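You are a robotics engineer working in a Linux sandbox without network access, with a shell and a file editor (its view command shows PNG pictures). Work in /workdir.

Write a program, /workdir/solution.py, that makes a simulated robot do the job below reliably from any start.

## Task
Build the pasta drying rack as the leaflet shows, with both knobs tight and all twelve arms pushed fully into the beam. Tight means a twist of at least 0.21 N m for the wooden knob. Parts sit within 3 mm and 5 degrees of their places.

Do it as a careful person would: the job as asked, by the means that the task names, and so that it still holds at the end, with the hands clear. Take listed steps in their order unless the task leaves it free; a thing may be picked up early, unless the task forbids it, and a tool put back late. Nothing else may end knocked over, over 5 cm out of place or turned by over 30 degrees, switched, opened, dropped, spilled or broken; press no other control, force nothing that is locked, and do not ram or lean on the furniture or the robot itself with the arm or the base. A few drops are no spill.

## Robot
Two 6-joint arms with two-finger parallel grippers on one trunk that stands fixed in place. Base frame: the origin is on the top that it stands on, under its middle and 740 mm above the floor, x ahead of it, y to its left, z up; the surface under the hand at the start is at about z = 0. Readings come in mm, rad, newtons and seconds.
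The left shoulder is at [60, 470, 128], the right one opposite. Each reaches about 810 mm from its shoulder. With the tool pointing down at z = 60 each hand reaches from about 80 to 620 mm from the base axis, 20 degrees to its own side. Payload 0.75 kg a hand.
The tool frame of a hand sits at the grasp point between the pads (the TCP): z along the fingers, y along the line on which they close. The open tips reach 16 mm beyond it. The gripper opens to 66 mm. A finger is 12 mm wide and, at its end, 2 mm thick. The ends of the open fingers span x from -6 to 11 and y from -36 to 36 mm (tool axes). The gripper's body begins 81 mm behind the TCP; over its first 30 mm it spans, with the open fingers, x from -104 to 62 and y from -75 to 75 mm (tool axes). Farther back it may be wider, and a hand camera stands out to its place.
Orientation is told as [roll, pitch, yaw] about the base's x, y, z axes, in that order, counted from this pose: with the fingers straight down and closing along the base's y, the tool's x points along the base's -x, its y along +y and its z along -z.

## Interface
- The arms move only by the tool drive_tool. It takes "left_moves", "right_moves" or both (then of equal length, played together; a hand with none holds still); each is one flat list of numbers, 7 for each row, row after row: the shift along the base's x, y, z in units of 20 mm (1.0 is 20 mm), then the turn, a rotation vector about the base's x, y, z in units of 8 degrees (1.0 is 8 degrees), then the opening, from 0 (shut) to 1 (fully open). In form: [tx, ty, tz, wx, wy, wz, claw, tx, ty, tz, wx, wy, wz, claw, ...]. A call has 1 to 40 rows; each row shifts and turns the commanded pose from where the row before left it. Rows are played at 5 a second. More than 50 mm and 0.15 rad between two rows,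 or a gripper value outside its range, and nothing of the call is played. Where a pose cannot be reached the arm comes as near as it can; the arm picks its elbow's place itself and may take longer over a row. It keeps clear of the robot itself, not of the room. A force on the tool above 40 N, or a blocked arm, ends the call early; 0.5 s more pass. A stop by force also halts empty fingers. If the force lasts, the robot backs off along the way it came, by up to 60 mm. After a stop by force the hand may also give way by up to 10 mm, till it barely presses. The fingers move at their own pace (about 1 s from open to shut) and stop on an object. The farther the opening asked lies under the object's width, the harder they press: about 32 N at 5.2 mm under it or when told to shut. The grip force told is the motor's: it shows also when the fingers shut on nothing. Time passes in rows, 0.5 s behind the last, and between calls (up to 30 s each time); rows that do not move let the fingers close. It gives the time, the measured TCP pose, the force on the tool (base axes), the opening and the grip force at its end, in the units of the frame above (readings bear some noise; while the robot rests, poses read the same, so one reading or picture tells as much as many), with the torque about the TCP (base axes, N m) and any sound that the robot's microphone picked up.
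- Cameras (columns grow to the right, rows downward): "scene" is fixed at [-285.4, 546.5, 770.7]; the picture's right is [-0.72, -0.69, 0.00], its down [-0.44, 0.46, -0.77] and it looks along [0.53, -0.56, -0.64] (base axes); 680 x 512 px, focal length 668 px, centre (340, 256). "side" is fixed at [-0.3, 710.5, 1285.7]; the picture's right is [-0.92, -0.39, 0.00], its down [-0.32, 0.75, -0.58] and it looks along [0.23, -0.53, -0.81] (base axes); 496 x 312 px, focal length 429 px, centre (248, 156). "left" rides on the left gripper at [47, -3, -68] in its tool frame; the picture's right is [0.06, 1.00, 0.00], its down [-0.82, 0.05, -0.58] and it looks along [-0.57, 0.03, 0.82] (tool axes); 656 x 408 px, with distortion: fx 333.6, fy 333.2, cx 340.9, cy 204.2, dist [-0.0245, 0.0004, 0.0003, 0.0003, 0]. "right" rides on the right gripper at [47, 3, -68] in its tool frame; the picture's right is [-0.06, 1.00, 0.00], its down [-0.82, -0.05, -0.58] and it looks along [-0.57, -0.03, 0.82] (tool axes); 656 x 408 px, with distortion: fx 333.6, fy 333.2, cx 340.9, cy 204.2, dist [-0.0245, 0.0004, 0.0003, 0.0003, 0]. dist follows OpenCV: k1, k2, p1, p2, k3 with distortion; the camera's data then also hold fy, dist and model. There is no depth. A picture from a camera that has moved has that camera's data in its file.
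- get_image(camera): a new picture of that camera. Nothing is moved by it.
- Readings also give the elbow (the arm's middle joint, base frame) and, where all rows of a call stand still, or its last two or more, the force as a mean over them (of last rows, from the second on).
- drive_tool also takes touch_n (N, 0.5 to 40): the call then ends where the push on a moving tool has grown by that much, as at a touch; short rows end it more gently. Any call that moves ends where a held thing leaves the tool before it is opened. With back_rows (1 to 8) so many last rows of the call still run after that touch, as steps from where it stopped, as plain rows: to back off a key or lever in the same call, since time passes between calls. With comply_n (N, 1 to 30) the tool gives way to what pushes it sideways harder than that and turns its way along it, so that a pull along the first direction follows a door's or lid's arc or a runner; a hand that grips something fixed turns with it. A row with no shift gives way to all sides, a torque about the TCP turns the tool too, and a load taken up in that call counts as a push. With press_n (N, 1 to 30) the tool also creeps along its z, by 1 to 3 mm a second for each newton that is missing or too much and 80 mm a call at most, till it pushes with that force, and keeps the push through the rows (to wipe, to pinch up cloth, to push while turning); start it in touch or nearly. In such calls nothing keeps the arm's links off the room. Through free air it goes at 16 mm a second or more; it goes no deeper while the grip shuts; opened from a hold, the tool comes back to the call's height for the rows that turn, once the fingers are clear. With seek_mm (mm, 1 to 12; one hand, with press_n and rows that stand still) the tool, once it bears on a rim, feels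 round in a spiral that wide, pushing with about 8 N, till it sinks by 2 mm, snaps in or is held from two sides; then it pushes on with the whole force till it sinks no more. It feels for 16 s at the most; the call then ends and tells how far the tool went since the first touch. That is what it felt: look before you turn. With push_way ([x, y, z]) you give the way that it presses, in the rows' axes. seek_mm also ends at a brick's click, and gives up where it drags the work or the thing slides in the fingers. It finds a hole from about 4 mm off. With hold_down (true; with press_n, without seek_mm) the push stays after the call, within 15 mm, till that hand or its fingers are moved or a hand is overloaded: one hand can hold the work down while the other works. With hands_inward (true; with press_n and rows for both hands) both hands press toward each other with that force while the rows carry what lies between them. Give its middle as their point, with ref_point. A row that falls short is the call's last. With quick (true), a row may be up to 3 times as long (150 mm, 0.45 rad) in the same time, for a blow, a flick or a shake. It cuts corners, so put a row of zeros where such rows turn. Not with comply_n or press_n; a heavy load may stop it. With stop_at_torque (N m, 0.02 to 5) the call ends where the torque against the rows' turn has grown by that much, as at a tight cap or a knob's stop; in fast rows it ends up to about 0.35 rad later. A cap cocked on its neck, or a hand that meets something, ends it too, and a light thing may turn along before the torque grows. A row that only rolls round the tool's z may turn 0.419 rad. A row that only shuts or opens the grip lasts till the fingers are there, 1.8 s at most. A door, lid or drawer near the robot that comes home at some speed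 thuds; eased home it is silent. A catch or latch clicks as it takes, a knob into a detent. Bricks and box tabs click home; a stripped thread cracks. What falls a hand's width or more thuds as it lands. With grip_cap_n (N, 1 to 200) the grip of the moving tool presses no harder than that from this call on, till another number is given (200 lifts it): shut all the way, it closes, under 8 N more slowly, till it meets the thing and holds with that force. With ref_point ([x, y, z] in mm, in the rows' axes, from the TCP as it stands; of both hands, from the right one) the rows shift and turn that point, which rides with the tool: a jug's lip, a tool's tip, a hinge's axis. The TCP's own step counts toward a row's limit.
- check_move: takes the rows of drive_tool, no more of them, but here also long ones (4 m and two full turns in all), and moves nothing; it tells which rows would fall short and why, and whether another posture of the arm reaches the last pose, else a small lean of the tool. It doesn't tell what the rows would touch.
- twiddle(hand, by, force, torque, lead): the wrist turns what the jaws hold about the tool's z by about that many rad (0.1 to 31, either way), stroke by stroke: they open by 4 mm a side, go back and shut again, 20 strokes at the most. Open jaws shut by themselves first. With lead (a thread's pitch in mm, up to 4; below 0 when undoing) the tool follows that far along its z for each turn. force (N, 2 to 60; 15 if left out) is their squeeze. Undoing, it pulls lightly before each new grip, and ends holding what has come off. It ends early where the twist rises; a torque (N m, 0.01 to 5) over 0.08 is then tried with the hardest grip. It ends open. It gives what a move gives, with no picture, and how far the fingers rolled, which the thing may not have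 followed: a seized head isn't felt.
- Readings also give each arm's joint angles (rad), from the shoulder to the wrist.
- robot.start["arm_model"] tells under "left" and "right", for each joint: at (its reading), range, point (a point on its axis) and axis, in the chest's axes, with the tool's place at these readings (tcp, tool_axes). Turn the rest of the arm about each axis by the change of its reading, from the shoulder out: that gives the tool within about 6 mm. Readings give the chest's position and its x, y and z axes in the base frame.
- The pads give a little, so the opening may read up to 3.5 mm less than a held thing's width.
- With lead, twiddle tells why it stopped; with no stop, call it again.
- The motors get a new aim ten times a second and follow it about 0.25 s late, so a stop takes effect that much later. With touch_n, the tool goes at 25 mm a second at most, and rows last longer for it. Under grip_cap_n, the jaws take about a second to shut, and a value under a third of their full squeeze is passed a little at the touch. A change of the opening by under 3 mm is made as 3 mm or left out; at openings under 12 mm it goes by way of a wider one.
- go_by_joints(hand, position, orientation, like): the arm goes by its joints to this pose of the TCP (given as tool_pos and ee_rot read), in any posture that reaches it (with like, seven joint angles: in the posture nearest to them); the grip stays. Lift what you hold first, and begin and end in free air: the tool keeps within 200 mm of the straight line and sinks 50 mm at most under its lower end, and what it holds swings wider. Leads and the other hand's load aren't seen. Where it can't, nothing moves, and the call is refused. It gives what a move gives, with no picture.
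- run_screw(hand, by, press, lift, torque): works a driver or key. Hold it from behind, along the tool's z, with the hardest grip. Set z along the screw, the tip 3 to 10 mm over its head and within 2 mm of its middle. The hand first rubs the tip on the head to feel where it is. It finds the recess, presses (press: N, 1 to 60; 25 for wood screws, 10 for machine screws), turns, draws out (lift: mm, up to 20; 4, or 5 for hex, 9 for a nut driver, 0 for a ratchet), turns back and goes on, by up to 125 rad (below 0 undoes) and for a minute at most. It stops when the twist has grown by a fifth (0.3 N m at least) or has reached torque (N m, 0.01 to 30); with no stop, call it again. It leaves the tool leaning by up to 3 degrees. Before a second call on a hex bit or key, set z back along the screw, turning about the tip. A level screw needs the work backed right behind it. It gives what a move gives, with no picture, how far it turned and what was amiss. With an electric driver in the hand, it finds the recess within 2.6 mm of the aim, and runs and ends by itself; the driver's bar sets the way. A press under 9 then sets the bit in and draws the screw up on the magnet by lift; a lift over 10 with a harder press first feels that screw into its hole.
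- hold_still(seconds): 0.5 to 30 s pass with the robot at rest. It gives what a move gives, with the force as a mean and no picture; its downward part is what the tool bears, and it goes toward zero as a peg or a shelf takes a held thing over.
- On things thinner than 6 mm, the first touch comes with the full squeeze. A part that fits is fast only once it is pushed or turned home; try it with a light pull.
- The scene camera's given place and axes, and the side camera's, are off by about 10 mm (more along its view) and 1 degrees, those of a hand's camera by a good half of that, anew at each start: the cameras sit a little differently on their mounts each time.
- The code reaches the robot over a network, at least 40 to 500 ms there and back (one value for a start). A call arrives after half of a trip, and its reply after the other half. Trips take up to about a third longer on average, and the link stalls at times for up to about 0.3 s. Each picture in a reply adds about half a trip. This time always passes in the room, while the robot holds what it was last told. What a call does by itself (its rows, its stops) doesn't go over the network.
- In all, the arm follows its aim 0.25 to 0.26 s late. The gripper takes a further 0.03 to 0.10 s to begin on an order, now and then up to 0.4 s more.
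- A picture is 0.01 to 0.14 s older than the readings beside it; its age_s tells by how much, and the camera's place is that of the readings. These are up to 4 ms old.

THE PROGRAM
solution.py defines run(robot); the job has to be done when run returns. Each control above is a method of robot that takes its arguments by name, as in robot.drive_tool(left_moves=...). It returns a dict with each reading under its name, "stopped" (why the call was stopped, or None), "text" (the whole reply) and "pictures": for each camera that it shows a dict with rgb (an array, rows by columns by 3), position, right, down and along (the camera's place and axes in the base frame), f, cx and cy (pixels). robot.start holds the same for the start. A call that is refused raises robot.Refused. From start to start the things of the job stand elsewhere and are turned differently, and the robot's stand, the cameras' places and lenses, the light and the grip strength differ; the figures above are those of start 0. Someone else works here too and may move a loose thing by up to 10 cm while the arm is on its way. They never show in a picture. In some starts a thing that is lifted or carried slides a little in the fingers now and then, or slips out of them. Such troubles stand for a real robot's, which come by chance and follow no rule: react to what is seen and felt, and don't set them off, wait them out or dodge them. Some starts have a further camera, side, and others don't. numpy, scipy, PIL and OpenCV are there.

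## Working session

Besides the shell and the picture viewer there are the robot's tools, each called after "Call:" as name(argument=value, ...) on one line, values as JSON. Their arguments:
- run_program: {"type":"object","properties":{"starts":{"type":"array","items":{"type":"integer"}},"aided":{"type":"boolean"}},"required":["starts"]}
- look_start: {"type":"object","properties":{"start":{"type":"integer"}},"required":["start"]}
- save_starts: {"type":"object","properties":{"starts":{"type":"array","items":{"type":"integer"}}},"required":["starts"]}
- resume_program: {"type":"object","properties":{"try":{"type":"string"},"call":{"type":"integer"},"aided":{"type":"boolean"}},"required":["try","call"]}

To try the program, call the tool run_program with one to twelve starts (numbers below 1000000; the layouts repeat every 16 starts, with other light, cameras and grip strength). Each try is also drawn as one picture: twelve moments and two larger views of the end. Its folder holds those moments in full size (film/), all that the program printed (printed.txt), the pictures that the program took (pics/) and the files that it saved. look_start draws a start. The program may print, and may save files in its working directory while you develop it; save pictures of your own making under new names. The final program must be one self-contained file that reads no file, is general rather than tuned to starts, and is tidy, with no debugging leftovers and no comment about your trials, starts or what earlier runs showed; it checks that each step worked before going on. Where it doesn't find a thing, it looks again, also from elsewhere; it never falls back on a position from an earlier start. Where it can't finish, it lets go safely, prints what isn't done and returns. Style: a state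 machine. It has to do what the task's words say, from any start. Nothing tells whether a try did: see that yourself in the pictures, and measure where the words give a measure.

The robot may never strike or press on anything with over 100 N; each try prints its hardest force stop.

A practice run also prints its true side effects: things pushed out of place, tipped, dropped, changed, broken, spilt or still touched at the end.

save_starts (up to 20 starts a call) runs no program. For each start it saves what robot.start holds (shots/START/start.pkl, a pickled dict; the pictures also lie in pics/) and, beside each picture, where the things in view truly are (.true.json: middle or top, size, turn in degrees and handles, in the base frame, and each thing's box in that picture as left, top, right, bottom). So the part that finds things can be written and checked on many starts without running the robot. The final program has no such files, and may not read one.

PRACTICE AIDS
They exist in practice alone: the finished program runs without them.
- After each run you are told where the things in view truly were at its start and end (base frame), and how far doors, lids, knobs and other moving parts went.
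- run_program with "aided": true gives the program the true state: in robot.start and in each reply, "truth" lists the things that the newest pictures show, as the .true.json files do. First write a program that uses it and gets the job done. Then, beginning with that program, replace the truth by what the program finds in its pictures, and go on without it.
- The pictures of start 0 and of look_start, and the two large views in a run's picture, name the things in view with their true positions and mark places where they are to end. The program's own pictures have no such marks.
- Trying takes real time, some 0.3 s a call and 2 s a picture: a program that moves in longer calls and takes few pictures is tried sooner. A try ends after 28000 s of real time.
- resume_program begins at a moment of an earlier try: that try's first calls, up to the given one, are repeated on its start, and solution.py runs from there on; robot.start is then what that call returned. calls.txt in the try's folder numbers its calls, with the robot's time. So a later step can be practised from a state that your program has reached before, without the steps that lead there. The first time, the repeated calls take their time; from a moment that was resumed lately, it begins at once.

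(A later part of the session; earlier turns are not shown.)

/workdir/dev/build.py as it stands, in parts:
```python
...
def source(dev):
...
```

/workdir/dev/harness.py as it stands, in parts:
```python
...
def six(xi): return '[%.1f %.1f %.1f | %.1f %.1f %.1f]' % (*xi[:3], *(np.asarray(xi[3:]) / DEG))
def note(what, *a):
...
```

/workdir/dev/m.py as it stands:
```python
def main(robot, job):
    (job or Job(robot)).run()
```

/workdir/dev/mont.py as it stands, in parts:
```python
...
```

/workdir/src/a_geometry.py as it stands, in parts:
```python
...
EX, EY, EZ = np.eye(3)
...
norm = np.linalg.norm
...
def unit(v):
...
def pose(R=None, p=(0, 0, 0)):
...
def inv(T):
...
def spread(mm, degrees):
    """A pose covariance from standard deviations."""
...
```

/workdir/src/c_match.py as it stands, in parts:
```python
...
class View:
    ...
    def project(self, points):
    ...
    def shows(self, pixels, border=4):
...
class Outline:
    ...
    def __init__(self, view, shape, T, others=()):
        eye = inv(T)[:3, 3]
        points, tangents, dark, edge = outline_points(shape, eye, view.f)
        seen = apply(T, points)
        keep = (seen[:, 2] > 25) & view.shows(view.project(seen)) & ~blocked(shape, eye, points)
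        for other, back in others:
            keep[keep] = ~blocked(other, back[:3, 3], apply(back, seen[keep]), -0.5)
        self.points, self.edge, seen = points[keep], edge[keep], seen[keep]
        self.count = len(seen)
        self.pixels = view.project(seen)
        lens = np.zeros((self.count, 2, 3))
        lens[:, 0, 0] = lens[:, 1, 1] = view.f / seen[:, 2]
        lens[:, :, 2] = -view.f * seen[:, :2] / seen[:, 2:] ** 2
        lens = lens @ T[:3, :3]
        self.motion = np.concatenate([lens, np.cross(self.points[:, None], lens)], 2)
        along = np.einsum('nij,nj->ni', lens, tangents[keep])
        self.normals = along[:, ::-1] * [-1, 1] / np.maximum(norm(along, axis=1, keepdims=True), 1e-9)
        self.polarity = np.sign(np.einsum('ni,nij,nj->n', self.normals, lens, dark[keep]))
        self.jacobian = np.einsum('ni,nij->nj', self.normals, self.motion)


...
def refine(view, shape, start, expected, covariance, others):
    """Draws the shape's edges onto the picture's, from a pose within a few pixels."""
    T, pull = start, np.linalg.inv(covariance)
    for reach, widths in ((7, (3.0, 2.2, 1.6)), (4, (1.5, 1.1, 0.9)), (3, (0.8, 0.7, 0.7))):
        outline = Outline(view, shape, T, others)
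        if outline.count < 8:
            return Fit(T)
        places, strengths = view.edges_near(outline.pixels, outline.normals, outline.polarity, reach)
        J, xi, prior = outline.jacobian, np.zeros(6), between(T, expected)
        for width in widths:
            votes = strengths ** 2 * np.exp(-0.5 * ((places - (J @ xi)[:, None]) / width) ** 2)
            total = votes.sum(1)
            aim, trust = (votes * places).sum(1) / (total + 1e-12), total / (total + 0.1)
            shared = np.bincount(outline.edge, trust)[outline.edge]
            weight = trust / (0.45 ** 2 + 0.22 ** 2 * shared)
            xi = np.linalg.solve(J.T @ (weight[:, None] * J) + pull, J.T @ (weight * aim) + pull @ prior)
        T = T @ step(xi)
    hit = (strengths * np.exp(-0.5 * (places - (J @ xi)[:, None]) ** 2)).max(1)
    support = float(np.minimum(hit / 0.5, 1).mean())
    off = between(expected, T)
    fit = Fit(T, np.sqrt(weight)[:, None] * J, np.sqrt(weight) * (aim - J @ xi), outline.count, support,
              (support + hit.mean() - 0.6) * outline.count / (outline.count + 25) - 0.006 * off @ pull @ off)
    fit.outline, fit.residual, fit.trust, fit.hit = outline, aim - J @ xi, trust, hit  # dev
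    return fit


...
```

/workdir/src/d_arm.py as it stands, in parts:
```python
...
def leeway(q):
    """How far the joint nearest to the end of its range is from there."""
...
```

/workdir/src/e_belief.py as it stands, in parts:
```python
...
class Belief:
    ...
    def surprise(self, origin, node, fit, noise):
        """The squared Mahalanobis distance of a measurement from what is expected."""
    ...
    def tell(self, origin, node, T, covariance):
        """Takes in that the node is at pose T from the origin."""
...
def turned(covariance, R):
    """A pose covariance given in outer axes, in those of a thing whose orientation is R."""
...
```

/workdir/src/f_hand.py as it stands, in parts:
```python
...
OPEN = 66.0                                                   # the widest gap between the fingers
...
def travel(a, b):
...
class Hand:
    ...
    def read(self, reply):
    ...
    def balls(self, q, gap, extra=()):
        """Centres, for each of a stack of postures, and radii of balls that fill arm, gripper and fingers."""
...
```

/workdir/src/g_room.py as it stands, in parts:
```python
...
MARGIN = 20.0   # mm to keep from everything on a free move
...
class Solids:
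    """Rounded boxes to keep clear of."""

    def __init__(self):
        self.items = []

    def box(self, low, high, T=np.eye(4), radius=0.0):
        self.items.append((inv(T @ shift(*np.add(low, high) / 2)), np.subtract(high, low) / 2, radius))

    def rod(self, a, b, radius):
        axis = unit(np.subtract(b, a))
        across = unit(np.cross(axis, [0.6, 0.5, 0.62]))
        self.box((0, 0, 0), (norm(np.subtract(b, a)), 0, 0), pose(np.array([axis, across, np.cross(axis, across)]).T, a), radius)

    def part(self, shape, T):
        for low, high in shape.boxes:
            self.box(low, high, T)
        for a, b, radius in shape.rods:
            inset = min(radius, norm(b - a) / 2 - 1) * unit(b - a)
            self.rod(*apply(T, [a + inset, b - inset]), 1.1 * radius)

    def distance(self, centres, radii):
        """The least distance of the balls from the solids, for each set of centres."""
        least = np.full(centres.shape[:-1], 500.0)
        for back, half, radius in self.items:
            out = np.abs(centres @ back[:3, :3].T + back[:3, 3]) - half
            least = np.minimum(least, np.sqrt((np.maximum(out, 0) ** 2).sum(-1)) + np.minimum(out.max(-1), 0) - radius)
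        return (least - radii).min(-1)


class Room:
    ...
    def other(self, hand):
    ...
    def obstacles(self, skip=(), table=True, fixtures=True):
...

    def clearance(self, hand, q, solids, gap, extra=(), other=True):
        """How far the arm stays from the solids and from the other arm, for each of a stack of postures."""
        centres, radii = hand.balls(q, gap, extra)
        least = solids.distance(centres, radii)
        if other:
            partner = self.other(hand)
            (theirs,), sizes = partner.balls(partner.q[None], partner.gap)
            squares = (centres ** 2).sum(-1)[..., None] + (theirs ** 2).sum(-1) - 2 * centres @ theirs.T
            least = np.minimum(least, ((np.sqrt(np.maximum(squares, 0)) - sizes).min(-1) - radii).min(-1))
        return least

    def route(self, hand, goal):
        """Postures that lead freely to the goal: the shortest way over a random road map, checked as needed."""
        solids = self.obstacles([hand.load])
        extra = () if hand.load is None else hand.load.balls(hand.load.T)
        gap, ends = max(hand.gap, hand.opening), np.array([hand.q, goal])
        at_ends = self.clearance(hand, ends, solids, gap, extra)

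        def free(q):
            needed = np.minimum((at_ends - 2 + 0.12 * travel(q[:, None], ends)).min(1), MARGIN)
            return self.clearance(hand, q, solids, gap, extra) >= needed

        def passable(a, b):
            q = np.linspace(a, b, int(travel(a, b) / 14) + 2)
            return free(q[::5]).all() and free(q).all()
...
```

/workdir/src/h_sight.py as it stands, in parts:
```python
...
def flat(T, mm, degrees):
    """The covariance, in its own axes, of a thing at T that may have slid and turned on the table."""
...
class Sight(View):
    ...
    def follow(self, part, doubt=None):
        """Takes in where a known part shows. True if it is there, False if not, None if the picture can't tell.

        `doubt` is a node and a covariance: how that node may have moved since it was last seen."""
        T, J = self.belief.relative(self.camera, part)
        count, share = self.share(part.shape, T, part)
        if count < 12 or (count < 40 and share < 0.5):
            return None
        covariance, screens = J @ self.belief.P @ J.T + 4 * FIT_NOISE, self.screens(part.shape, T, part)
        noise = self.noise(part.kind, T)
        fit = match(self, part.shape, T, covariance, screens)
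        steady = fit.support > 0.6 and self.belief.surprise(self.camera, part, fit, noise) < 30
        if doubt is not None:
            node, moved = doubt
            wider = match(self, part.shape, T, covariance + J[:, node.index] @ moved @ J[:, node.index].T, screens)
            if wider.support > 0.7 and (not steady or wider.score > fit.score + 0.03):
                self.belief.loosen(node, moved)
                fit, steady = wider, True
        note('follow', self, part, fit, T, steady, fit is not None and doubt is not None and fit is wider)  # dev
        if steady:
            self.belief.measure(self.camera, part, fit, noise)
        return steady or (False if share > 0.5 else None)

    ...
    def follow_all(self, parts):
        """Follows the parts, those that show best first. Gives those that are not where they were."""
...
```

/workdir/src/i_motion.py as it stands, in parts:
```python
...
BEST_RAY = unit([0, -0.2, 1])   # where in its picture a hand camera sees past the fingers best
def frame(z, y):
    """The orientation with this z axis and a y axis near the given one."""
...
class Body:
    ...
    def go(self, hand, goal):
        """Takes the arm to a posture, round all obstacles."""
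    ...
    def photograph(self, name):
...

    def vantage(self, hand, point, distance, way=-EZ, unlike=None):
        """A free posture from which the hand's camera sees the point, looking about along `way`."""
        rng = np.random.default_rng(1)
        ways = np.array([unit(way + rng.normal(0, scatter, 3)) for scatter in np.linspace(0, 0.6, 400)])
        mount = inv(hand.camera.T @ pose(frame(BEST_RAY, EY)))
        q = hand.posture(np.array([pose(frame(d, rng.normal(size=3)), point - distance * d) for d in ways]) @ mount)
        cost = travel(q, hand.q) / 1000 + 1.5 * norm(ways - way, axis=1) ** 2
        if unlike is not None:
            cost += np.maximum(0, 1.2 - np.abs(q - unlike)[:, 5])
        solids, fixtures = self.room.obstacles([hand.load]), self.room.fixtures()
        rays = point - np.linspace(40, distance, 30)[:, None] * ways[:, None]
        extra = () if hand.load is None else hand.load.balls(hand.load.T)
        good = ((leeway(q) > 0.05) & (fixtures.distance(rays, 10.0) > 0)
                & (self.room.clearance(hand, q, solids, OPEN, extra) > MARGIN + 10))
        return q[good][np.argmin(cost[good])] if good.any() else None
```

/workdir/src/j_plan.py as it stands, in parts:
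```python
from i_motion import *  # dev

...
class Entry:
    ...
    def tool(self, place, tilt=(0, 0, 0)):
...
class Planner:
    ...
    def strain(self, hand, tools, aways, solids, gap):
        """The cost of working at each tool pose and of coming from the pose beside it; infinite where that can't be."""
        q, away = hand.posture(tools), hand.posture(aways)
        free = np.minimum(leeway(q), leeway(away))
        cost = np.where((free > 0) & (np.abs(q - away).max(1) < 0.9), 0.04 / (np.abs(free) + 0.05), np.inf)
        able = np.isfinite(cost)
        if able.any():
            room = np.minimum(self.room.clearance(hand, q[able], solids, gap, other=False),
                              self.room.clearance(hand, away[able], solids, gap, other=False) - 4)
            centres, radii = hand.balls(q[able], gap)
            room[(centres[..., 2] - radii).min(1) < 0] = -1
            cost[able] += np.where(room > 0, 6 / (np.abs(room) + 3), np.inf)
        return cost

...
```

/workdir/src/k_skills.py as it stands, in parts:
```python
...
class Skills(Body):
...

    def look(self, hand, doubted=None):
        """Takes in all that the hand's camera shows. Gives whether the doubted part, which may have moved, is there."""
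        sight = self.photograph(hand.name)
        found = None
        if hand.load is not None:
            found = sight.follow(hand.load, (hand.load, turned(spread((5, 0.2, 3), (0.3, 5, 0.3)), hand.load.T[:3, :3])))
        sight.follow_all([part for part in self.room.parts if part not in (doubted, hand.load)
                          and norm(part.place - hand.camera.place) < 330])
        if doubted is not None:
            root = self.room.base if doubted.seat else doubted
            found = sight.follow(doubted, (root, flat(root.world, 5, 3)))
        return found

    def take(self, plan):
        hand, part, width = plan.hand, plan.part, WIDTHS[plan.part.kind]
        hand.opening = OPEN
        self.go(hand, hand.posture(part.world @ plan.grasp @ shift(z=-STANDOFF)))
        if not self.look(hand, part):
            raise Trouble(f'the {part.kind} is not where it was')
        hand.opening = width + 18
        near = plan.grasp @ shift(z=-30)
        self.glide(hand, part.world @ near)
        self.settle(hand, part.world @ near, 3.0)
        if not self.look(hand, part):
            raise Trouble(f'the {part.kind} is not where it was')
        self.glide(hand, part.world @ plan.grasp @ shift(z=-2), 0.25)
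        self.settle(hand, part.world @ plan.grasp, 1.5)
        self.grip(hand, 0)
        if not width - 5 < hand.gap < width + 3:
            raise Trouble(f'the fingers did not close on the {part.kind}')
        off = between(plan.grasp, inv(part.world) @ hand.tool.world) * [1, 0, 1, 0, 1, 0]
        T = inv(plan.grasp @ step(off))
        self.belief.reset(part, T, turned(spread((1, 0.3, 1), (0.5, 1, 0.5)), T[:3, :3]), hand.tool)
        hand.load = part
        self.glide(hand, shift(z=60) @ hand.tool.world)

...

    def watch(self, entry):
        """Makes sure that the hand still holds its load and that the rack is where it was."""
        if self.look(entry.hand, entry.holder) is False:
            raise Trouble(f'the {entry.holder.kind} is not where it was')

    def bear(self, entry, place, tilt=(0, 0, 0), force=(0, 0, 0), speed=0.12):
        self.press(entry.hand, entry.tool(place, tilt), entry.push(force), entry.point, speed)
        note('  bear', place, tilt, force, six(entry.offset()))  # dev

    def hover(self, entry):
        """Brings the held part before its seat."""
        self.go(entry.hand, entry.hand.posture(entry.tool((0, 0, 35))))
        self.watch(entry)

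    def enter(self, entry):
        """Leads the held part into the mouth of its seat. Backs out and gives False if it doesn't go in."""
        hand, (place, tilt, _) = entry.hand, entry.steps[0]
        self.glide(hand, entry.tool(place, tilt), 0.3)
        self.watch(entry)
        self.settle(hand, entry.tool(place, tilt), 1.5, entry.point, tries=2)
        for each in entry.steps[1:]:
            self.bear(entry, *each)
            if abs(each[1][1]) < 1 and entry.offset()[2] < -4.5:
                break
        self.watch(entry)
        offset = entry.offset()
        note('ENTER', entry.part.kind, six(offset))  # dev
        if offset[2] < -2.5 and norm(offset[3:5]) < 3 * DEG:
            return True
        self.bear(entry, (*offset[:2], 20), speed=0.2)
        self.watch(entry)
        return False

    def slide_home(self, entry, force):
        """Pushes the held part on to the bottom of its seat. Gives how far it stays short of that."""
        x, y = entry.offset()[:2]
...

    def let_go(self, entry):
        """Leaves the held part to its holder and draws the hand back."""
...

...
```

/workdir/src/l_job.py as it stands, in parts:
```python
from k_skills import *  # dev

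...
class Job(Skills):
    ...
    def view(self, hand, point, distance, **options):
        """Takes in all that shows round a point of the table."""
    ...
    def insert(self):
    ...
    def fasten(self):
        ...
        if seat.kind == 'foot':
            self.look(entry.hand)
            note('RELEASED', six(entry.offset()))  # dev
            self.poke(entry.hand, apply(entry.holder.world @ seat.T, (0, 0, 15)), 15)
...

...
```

View /workdir/tmp/a.png

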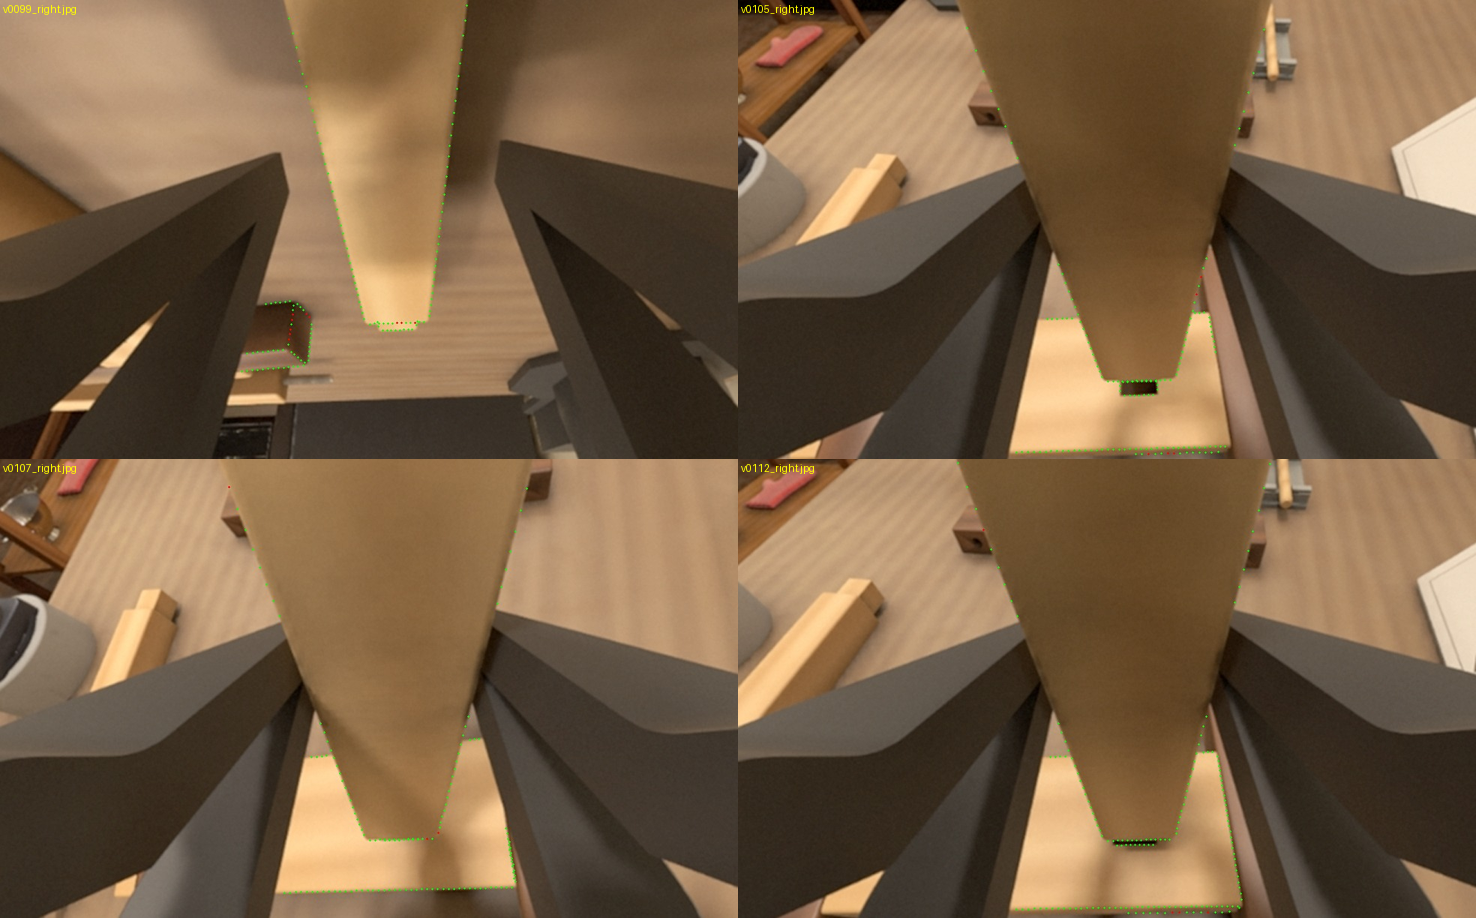

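```bash
cd /workdir && ls runs/015_start1/v0[01]* | tr '\n' ' ' | sed 's#runs/015_start1/##g'; echo; awk '$1>=99' runs/015_start1/notes.txt | grep -E "follow|picture" | cut -c1-120; python3 dev/mont.py tmp/a.png 2 0.75 runs/015_start0/v0077_*.jpg runs/015_start1/v0102_*.jpg runs/015_start1/v0107_*.jpg runs/015_start1/v0109_*.jpg
```

```text
v0000_right.jpg v0000_scene.jpg v0002_right.jpg v0004_right.jpg v0006_right.jpg v0008_right.jpg v0010_right.jpg v0011_left.jpg v0013_left.jpg v0015_left.jpg v0017_left.jpg v0019_left.jpg v0021_left.jpg v0024_left.jpg v0026_left.jpg v0032_left.jpg v0037_left.jpg v0040_right.jpg v0042_right.jpg v0047_right.jpg v0052_right.jpg v0054_right.jpg v0056_right.jpg v0062_right.jpg v0064_right.jpg v0070_right.jpg v0073_right.jpg v0078_right.jpg v0080_right.jpg v0082_right.jpg v0088_right.jpg v0090_right.jpg v0099_right.jpg v0102_right.jpg v0107_right.jpg v0109_right.jpg 
99 picture right
99   follow right foot 14 n85 s1.00 ok  [-0.1 0.0 -0.2 | 0.0 -0.1 0.0] chi 1
99   follow right base 10 n117 s0.96 ok  [-1.1 0.5 0.4 | -0.3 -0.4 -0.1] chi 9
102 picture right
102   follow right base 10 n162 s0.99 ok  [0.2 1.2 -0.4 | -0.3 0.2 0.0] chi 11
102   follow right beam 11 n136 s0.95 ok  [0.5 -0.3 0.9 | 0.2 -0.1 -0.0] chi 4
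102   follow right foot 14 n100 s1.00 ok  [-4.8 -3.1 -4.8 | 0.2 2.3 -0.6] chi 9
107 picture right
107   follow right beam 11 n179 s0.94 ok  [-0.1 -0.5 0.5 | 0.2 -0.0 0.1] chi 5
107   follow right foot 14 n100 s1.00 ok  [0.7 -0.1 0.6 | -0.1 0.6 0.0] chi 0
107   follow right base 10 n127 s1.00 ok  [-0.1 0.6 0.4 | -0.4 -0.1 -0.0] chi 12
109 picture right
109   follow right base 10 n66 s0.92 ok  [-0.6 -1.3 1.4 | 0.3 -0.1 0.0] chi 29
109   follow right foot 14 n41 s0.99 NO  [-0.7 1.9 -2.9 | -0.2 -1.9 -0.1] chi 34
109   follow right post 13 n73 s0.43 NO  [0.6 -2.8 0.6 | 0.0 0.0 0.4] chi 20
```

View /workdir/tmp/a.png

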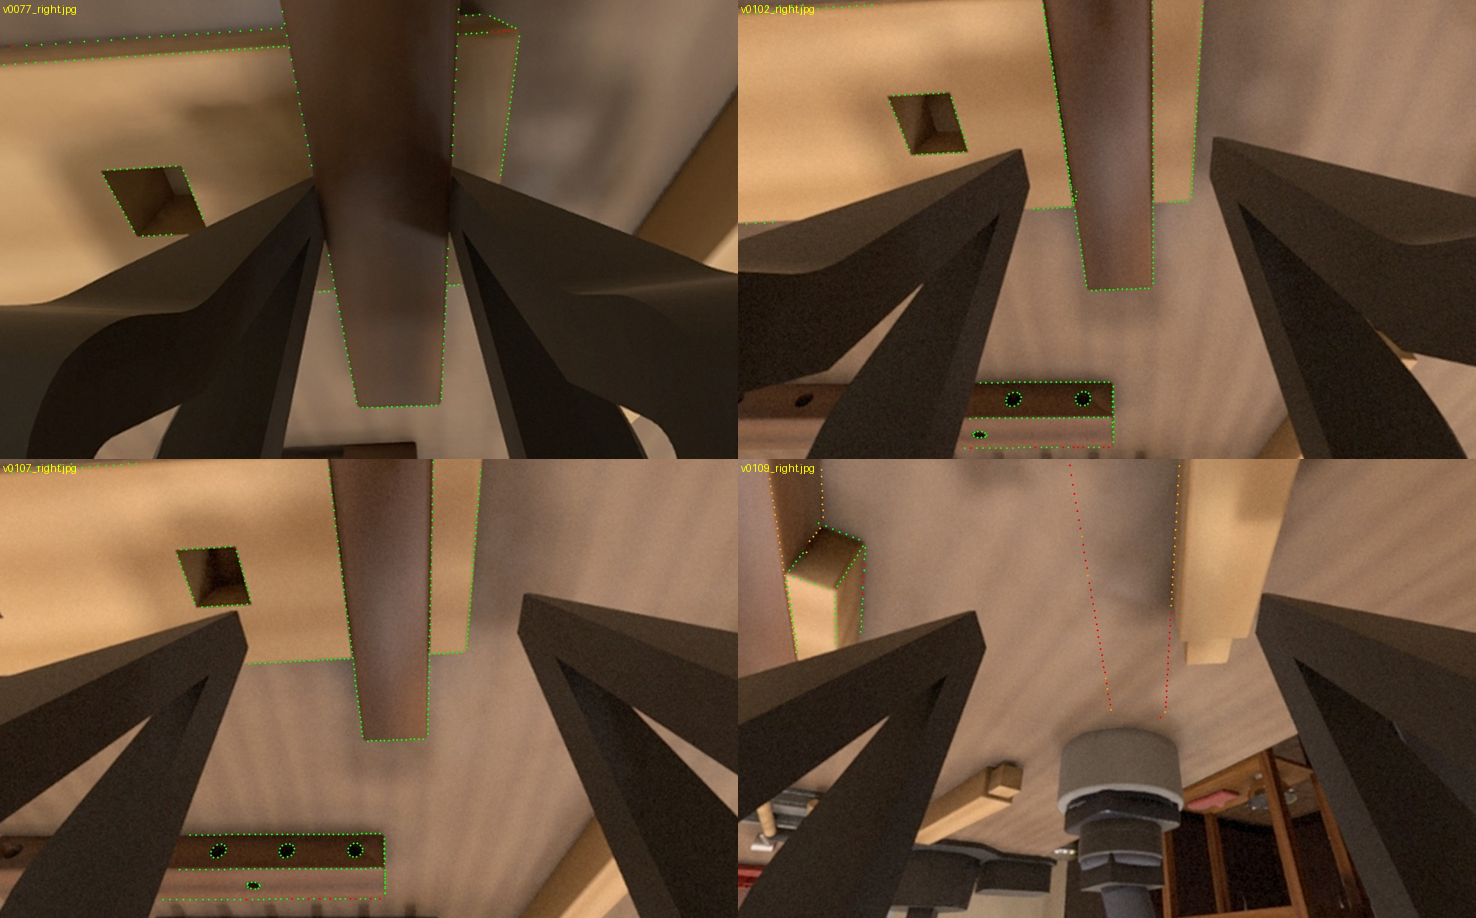

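```bash
cd /workdir && python3 - <<'E'
import re
def sub(f, a, b, n=1):
    s = open(f).read(); assert s.count(a) >= 1, (f, a); open(f, 'w').write(s.replace(a, b) if n == 0 else s.replace(a, b, n))
open('dev/edit.py', 'w').write('''def sub(f, a, b):
    f = '/workdir/src/' + f + '.py' if '/' not in f else f
    s = open(f).read(); assert s.count(a) == 1, (f, s.count(a), a); open(f, 'w').write(s.replace(a, b))
def span(f, a, b, new):
    f = '/workdir/src/' + f + '.py' if '/' not in f else f
    s = open(f).read(); assert s.count(a) == 1, (f, s.count(a), a); i = s.index(a); j = s.index(b, i + len(a)) if b else len(s)
    open(f, 'w').write(s[:i] + new + s[j:])
''')
import sys; sys.path.insert(0, 'dev')
from edit import *
sub('c_match', "        self.pixels = view.project(seen)\n", "        self.pixels = view.project(seen)\n        self.bias = np.hypot(0.22, 0.13 * view.f / seen[:, 2])   # pixels by which a whole edge may show amiss\n")
sub('c_match', "weight = trust / (0.45 ** 2 + 0.22 ** 2 * shared)", "weight = trust / (0.45 ** 2 + outline.bias ** 2 * shared)")
sub('c_match', "hit = (strengths * np.exp(-0.5 * (places - (J @ xi)[:, None]) ** 2)).max(1)", "hit = (strengths * np.exp(-0.5 * (places - (J @ xi)[:, None]) ** 2 / (0.9 + 2 * outline.bias[:, None] ** 2))).max(1)")
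sub('h_sight', """            if wider.support > 0.7 and (not steady or wider.score > fit.score + 0.03):
""", """            if wider.support > 0.7 and (not steady or (wider.score > fit.score + 0.03
                                                       and self.belief.surprise(self.camera, part, wider, noise) > 25)):
""")
sub('h_sight', "        return steady or (False if share > 0.5 else None)", "        return steady or (False if share > 0.3 and fit.support <= 0.6 else None)")
sub('g_room', """    \"\"\"Rounded boxes to keep clear of.\"\"\"

    def __init__(self):
        self.items = []
""", """    \"\"\"Rounded boxes and balls to keep clear of.\"\"\"

    def __init__(self):
        self.items, self.balls = [], np.zeros((0, 4))

    def arm(self, hand, postures=()):
        centres, radii = hand.balls(np.array([hand.q, *postures]), hand.gap)
        self.balls = np.column_stack([centres.reshape(-1, 3), np.tile(radii, len(centres))])
        return self
""")
sub('g_room', """        return (least - radii).min(-1)
""", """        if len(self.balls):
            others, sizes = self.balls[:, :3], self.balls[:, 3]
            squares = (centres ** 2).sum(-1)[..., None] + (others ** 2).sum(-1) - 2 * centres @ others.T
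            least = np.minimum(least, (np.sqrt(np.maximum(squares, 0)) - sizes).min(-1))
        return (least - radii).min(-1)
""")
span('g_room', "    def clearance(self", "    def route(", "")
sub('g_room', "        solids = self.obstacles([hand.load])\n", "        solids = self.obstacles([hand.load]).arm(self.other(hand))\n")
sub('g_room', "self.clearance(hand, ends, solids, gap, extra)", "solids.distance(*hand.balls(ends, gap, extra))")
sub('g_room', "self.clearance(hand, q, solids, gap, extra)", "solids.distance(*hand.balls(q, gap, extra))")
span('j_plan', "            room = np.minimum(self.room.clearance", "            room[(centres", """            centres, radii = hand.balls(q[able], gap)
            room = np.minimum(solids.distance(centres, radii), solids.distance(*hand.balls(away[able], gap)) - 4)
""")
span('i_motion', "    def vantage(", None, '''    def vantage(self, hand, point, distance, way=-EZ, unlike=None, beside=()):
        """A free posture from which the hand's camera sees the point, looking about along `way`.

        The wrist is turned `unlike` it is in that posture, and the other arm has room for the postures `beside`."""
        rng = np.random.default_rng(1)
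        ways = np.array([unit(way + rng.normal(0, scatter, 3)) for scatter in np.linspace(0, 0.6, 900)])
        ranges = distance * (1 + 0.7 * rng.uniform(size=len(ways)) ** 3)
        mount = inv(hand.camera.T @ pose(frame(BEST_RAY, EY)))
        q = hand.posture(np.array([pose(frame(d, rng.normal(size=3)), point - r * d) for d, r in zip(ways, ranges)]) @ mount)
        able = leeway(q) > 0.05
        q, ways, ranges = q[able], ways[able], ranges[able]
        cost = travel(q, hand.q) / 2500 + 1.5 * norm(ways - unit(way), axis=1) ** 2 + ranges / distance
        if unlike is not None:
            cost += np.maximum(0, 1.2 - np.abs(q - unlike)[:, 5])
        solids = self.room.obstacles([hand.load]).arm(self.room.other(hand), beside)
        cost += 1.5 * (solids.distance(point - np.linspace(40, ranges, 30).T[..., None] * ways[:, None], 8.0) < 0)
        good = solids.distance(*hand.balls(q, OPEN)) > MARGIN + 10
        return q[good][np.argmin(cost[good])] if good.any() else None
''')
span('k_skills', "    def look(self", "    def take(", '''    def look(self, hand, doubted=None):
        """Takes in all that the hand's camera shows. A held part may have slid, and the doubted one may have moved.

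        Gives for each of those whether it is there, or None where the picture can't tell."""
        sight = self.photograph(hand.name)
        loads = [each.load for each in self.room.hands if each.load is not None]
        root = self.room.base if doubted is not None and doubted.seat else doubted
        rack = [part for part in self.room.parts if part.seat and part is not doubted and root is self.room.base]
        sight.follow_all([part for part in self.room.parts if part not in loads + rack + [doubted]
                          and norm(part.place - hand.camera.place) < 330])
        found = {}
        if doubted is not None:
            found[doubted] = sight.follow(doubted, (root, flat(root.world, 5, 3)))
        sight.follow_all(rack)
        for load in loads:
            found[load] = sight.follow(load, (load, turned(spread((5, 0.2, 3), (0.3, 5, 0.3)), load.T[:3, :3])))
        return found

''')
s = open('src/k_skills.py').read().replace("if not self.look(hand, part):", "if not self.look(hand, part)[part]:"); open('src/k_skills.py', 'w').write(s)
span('k_skills', "    def watch(self", "    def bear(", '''    def watch(self, entry):
        """Looks with both hands. Makes sure that the load is still held and that the rack is where it was."""
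        for hand in (entry.hand, self.room.other(entry.hand)):
            for part, there in self.look(hand, entry.holder).items():
                if there is False:
                    note('MISSING', part.kind)  # dev
            note('  seen', six(entry.offset()))  # dev

''')
sub('k_skills', "note('  bear', place, tilt, force, six(entry.offset()))", "note('  bear', np.round(place, 1), tilt, force, six(entry.offset()))")
span('k_skills', "    def hover(self", "    def enter(", '''    def hover(self, entry):
        """Brings the held part before its seat, and the other hand to where it sees that from the side."""
        hand, helper = entry.hand, self.room.other(entry.hand)
        self.go(hand, hand.posture(entry.tool((0, 0, 35))))
        point = (entry.holder.world @ entry.mouth)[:3, 3]
        way = unit((point - helper.stand.place) * [1, 1, 0]) - 0.5 * EZ
        posture = self.vantage(helper, point, 160, way, beside=[hand.posture(entry.tool(*each[:2])) for each in entry.steps])
        if posture is not None:
            helper.opening = OPEN
            self.go(helper, posture)
        self.watch(entry)

''')
span('k_skills', "    def slide_home(self", "    def let_go(", '''    def slide_home(self, entry, most):
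        """Pushes the held part on to the bottom of its seat, harder where it sticks. Gives how far it stays short."""
        force, offset = 1.0, entry.offset()
        while force <= most:
            self.bear(entry, (*offset[:2], max(offset[2] - 4, -entry.depth - 1)), force=(0, 0, -force), speed=0.15)
            before, offset = offset, entry.offset()
            if offset[2] < -entry.depth - 4 or norm(offset[:2]) > 5:
                break
            if before[2] - offset[2] < 1.5:
                force += 4
        self.bear(entry, offset[:3], force=(0, 0, -1), speed=0.25)
        return entry.offset()[2] + entry.depth

''')
sub('l_job', "        self.look(entry.hand, entry.holder)\n", "        self.watch(entry)\n")
sub('l_job', "            self.look(entry.hand)\n", "            self.watch(entry)\n")
E
grep -n "clearance" src/*.py; python3 dev/build.py dev/m.py runs/015_start14/c0094.pkl; cat dev/dry.py | head -60
```

```text
1882 lines
"""Runs solution.py against a kinematic stand-in (start pictures only) to catch plain bugs."""
import sys, os, pickle, runpy, numpy as np, kin
from scipy.spatial.transform import Rotation as Rot
class Dry:
    class Refused(Exception): pass
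    def __init__(s, st):
        s.start = st; s.was = {}; s.T = {h: kin.read_pose(st, h) for h in kin.SH}; s.gap = {h: st[h + '_finger_gap'] for h in kin.SH}; s.t = 0
    def reply(s):
        r = dict(s.start, stopped=None, text='', pictures={}, clock=s.t)
        for h, T in s.T.items():
            q = kin.ik(h, T)[0] * kin.SG[h]
            r.update({h + '_tool_pos': T[:3, 3].round(1).tolist(), h + '_ee_rot': Rot.from_matrix(T[:3, :3] @ kin.DOWN).as_euler('xyz'), h + '_joint angles': np.insert(q, 2, 0), h + '_finger_gap': s.gap[h]})
        return r
    def drive_tool(s, **kw):
        for h in kin.SH:
            rows = np.reshape(kw.get(h + '_moves', []), (-1, 7)); assert len(rows) <= 40
            for r in rows:
                assert np.linalg.norm(r[:3]) <= 2.5 and np.linalg.norm(r[3:6]) * np.radians(8) <= .15, r
                s.T[h] = kin.pose(kin.rmat(r[3:6] * np.radians(8)) @ s.T[h][:3, :3], s.T[h][:3, 3] + 20 * r[:3]); s.gap[h] = 66 * r[6] if r[6] else (s.gap[h] - 19 if s.was.get(h) else s.gap[h]); s.was[h] = r[6]; s.t += .2
        s.t += .6
        return s.reply()
    def get_image(s, camera): return {'pictures': {camera: s.start['pictures'][camera]}}
    def __getattr__(s, n): return lambda **kw: s.reply()
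os.makedirs('/workdir/tmp/dry', exist_ok=True); os.chdir('/workdir/tmp/dry'); os.system('rm -f *')
g = {'__name__': 'sol'}; exec(compile(open('/workdir/solution.py').read(), '/workdir/solution.py', 'exec'), g)
st = pickle.load(open(f'/workdir/shots/{sys.argv[1]}/start.pkl', 'rb'))
if len(sys.argv) > 2:
    st.update({k: v for k, v in [e for n, c, kw, e in pickle.load(open(f'/workdir/runs/{sys.argv[2]}/log.pkl', 'rb')) if n <= g['RESUME_AT'] and 'clock' in e][-1].items() if k != 'pictures'})
g['Sight'].follow = lambda *a, **k: True
g['run'](Dry(st))
```

```bash
cd /workdir/dev && timeout 300 python3 dry.py 14 015_start14 | tail -8; grep -E "STATE" ../tmp/dry/notes.txt | head
```

```text
  File "/workdir/solution.py", line 1687, in run
    self.state = getattr(self, self.state)()
                 ~~~~~~~~~~~~~~~~~~~~~~~~~^^
  File "/workdir/solution.py", line 1773, in insert
    raise Trouble(f'the {self.seat.name} does not go in')
sol.Trouble: the beam does not go in

calls 314 real 8 s, cpu 9 s
94 STATE fetch post
112 STATE insert post
127 STATE fasten post
132 STATE check post
135 STATE choose post
135 STATE fetch post
148 STATE insert post
164 STATE fasten post
168 STATE check post
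171 STATE choose post
```

Call:
resume_program(try="015_start14", call=94)

```text
start 14: the program ran to its end; ended at 343 s after 88 calls; force stops 0; side effects: none; picture: runs/016_start14/film.png
truly, at the start (base frame, mm): rack base middle [316.0, -107.0, 15.0], turned 100.0 degrees; cross foot middle [282.0, 63.0, 15.0], turned -5.0 degrees; rack post middle [367.0, -6.0, 15.0], turned -91.0 degrees; cross foot middle [331.0, -337.0, 15.0], turned -3.0 degrees; rack post middle [379.0, -258.0, 15.0], turned -90.0 degrees; rack beam middle [301.0, 151.0, 13.0], turned 90.0 degrees; drying arm middle [262.0, 286.0, 19.0], turned -92.0 degrees; drying arm middle [302.0, 284.0, 19.0], turned -92.0 degrees; drying arm middle [342.0, 283.0, 19.0], turned -92.0 degrees; drying arm middle [382.0, 281.0, 19.0], turned -92.0 degrees; drying arm middle [422.0, 279.0, 19.0], turned -92.0 degrees; drying arm middle [462.0, 278.0, 19.0], turned -92.0 degrees; drying arm middle [253.0, -504.0, 19.0], turned -100.0 degrees; drying arm middle [292.0, -511.0, 19.0], turned -100.0 degrees; drying arm middle [332.0, -518.0, 19.0], turned -100.0 degrees; drying arm middle [371.0, -524.0, 19.0], turned -100.0 degrees
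truly, at the end (base frame, mm): rack base middle [313.0, -109.0, 15.0], turned 100.0 degrees; cross foot middle [210.0, -127.0, 15.0], turned -80.0 degrees; rack post middle [268.0, -117.0, 139.0], turned -80.0 degrees; cross foot middle [417.0, -90.0, 15.0], turned -80.0 degrees; rack post middle [358.0, -101.0, 139.0], turned 10.0 degrees; rack beam middle [243.0, 122.0, 13.0], turned 59.0 degrees; drying arm middle [262.0, 286.0, 19.0], turned -92.0 degrees; drying arm middle [302.0, 284.0, 19.0], turned -92.0 degrees; drying arm middle [342.0, 283.0, 19.0], turned -92.0 degrees; drying arm middle [382.0, 281.0, 19.0], turned -92.0 degrees; drying arm middle [422.0, 279.0, 19.0], turned -92.0 degrees; drying arm middle [462.0, 278.0, 19.0], turned -92.0 degrees; drying arm middle [253.0, -504.0, 19.0], turned -100.0 degrees; drying arm middle [292.0, -511.0, 19.0], turned -100.0 degrees; drying arm middle [332.0, -518.0, 19.0], turned -100.0 degrees; drying arm middle [371.0, -524.0, 19.0], turned -100.0 degrees
aceback (most recent call last):
  File "solution.py", line 1871, in run
    main(robot, restore(base64.b85decode(RESUME), robot) if RESUME else None)
    ~~~~^^^^^^^^^^^^^^^^^^^^^^^^^^^^^^^^^^^^^^^^^^^^^^^^^^^^^^^^^^^^^^^^^^^^^
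  File "solution.py", line 1878, in main
    (job or Job(robot)).run()
    ~~~~~~~~~~~~~~~~~~~~~~~^^
  File "solution.py", line 1687, in run
    self.state = getattr(self, self.state)()
                 ~~~~~~~~~~~~~~~~~~~~~~~~~^^
  File "solution.py", line 1761, in fetch
    self.take(self.plan)
    ~~~~~~~~~^^^^^^^^^^^
  File "solution.py", line 1562, in take
    raise Trouble(f'the {part.kind} is not where it was')
<run_path>.Trouble: the beam is not where it was

calls 182 real 188 s, cpu 14 s
```

```bash
cd /workdir && cat > dev/g.sh <<'E'
#!/bin/bash
# g.sh RUN [from] [to] [pattern]
awk -v a=${2:-0} -v b=${3:-99999} '$1+0>=a && $1+0<=b' /workdir/runs/$1/notes.txt | grep -E "${4:-STATE|FOUND \[|ENTER|SHORT|RELEASED|CHECK|bear|stopped|seen|MISSING|TROUBLE}" | cut -c1-${W:-130}
E
chmod +x dev/g.sh; dev/g.sh 016_start14; ls runs/016_start14/v*left* | xargs -n1 basename | tr '\n' ' '
```

```text
94 STATE fetch post
103 STATE insert post
106   seen [0.3 -0.9 33.8 | -0.1 0.2 -0.4]
107   seen [-0.2 -1.2 34.1 | -0.1 0.2 -0.1]
109   seen [-3.1 -2.8 6.9 | -11.9 11.8 0.2]
110   seen [-2.9 -3.0 7.4 | -11.7 11.6 0.2]
112   bear [-4.  -4.  -2.5] (-12, 12, 0) (0, 0, 0) [-5.7 -3.8 -2.5 | -12.3 12.3 0.4]
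113   bear [ 2.5  2.5 -2.5] (-12, 12, 0) (0.15, 0.15, 0) [0.6 1.5 -3.9 | -12.0 13.0 -0.4]
114   bear [ 3  3 -3] (0, 0, 0) (0.15, 0.15, -0.5) [1.9 2.4 -5.0 | -0.3 -0.1 0.5]
115   seen [0.8 0.5 -7.9 | -1.9 0.3 0.4]
116   seen [0.4 -0.8 -4.3 | -2.3 0.2 0.4]
116 ENTER post [0.4 -0.8 -4.3 | -2.3 0.2 0.4]
116 STATE fasten post
117   bear [ 0.4 -0.8 -8.3] (0, 0, 0) (0, 0, -1.0) [-0.3 -2.6 -11.7 | -0.7 -0.4 0.5]
118   bear [ -0.3  -2.6 -15.7] (0, 0, 0) (0, 0, -1.0) [-0.7 -3.6 -17.2 | -0.5 -0.2 0.4]
119   bear [ -0.7  -3.6 -21.2] (0, 0, 0) (0, 0, -1.0) [-0.5 -2.7 -18.1 | 0.0 -0.2 0.3]
120   bear [ -0.5  -2.7 -22.1] (0, 0, 0) (0, 0, -5.0) [-0.8 -3.9 -20.5 | -0.7 -0.7 1.1]
121   bear [ -0.8  -3.9 -23. ] (0, 0, 0) (0, 0, -5.0) [-0.7 -3.9 -20.5 | -0.7 -0.8 1.1]
122   bear [ -0.7  -3.9 -23. ] (0, 0, 0) (0, 0, -9.0) [-1.0 -11.1 -26.6 | -2.4 -1.2 1.8]
123   bear [ -1.  -11.1 -26.6] (0, 0, 0) (0, 0, -1) [-0.9 -8.5 -26.2 | -0.1 -1.2 0.8]
123 SHORT -4.231441129733938
125 STATE check post
127   seen [-0.5 1.4 -29.8 | 0.7 -0.4 0.6]
128   seen [-0.3 1.4 -29.9 | 0.5 -0.3 0.7]
128 CHECK post [-0.3 1.4 -7.9 | 0.5 -0.3 0.7]
128 STATE choose post
128 STATE fetch post
139 STATE insert post
142   seen [-1.1 0.0 32.1 | 0.5 0.2 0.0]
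143   seen [-1.0 0.2 31.9 | 0.3 0.1 0.5]
145   seen [-3.4 -3.3 7.8 | -12.1 11.7 -0.0]
146   seen [-3.3 -3.0 8.5 | -12.2 11.6 -0.0]
147   bear [-4.  -4.  -2.5] (-12, 12, 0) (0, 0, 0) [-5.7 -3.4 -2.2 | -12.4 12.0 0.1]
148   bear [ 2.5  2.5 -2.5] (-12, 12, 0) (0.15, 0.15, 0) [-0.3 0.2 -3.3 | -12.4 12.1 -0.4]
149   bear [ 3  3 -3] (0, 0, 0) (0.15, 0.15, -0.5) [1.0 3.1 -6.4 | -0.0 0.1 -0.5]
150   seen [0.2 -0.1 -9.6 | -1.5 0.2 -0.5]
151   seen [0.3 0.4 -6.1 | -1.4 0.1 -0.1]
151 ENTER post [0.3 0.4 -6.1 | -1.4 0.1 -0.1]
151 STATE fasten post
152   bear [  0.3   0.4 -10.1] (0, 0, 0) (0, 0, -1.0) [0.1 1.6 -11.8 | -0.1 -0.3 -0.2]
153   bear [  0.1   1.6 -15.8] (0, 0, 0) (0, 0, -1.0) [-0.1 1.6 -17.3 | -0.1 0.1 -0.2]
154   bear [ -0.1   1.6 -21.3] (0, 0, 0) (0, 0, -1.0) [-0.4 1.0 -20.8 | -0.4 -0.0 -0.1]
155   bear [ -0.4   1.  -23. ] (0, 0, 0) (0, 0, -1.0) [-0.1 0.4 -21.2 | -0.6 0.1 0.1]
156   bear [ -0.1   0.4 -23. ] (0, 0, 0) (0, 0, -5.0) [0.2 0.5 -21.2 | 0.1 -0.5 -0.2]
157   bear [  0.2   0.5 -23. ] (0, 0, 0) (0, 0, -9.0) [1.3 4.9 -24.2 | 1.7 -1.0 -1.1]
158   bear [  1.3   4.9 -24.2] (0, 0, 0) (0, 0, -1) [0.1 3.2 -25.0 | -0.1 -0.3 -0.8]
158 SHORT -3.0073932455644545
160 STATE check post
162   seen [-0.2 -0.9 -27.5 | -0.5 0.1 -0.7]
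163   seen [-0.1 0.4 -27.4 | -0.0 0.1 0.0]
163 CHECK post [-0.1 0.4 -5.4 | -0.0 0.1 0.0]
163 STATE choose post
163 STATE set_aside beam
179 STATE choose beam
179 STATE fetch beam
v0107_left.jpg v0110_left.jpg v0116_left.jpg v0128_left.jpg v0143_left.jpg v0146_left.jpg v0151_left.jpg v0163_left.jpg v0166_left.jpg v0168_left.jpg v0174_left.jpg v0179_left.jpg 
```

```bash
cd /workdir && R=runs/016_start14; python3 dev/mont.py tmp/a.png 2 0.75 $R/v0110_left.jpg $R/v0116_left.jpg $R/v0127_right.jpg $R/v0128_left.jpg; dev/g.sh 016_start14 127 128 follow
```

```text
127   follow right base 10 n169 s0.99 ok WIDER [-0.8 -4.5 0.3 | -0.0 0.1 0.9] chi 2
127   follow right foot 15 n181 s0.82 ok  [1.9 0.5 -2.2 | -0.5 0.2 0.1] chi 18
127   follow right post 13 n66 s0.97 ok  [0.2 -1.4 -11.8 | 0.2 -1.1 0.3] chi 17
128   follow left base 10 n127 s0.97 ok  [-1.0 0.2 0.0 | -0.2 -0.1 -0.0] chi 2
128   follow left foot 15 n136 s0.83 ok  [-0.3 -1.3 -1.6 | -0.0 -1.1 0.2] chi 28
128   follow left post 13 n63 s0.91 ok  [-0.1 -0.7 -0.1 | 0.1 0.2 0.0] chi 4
```

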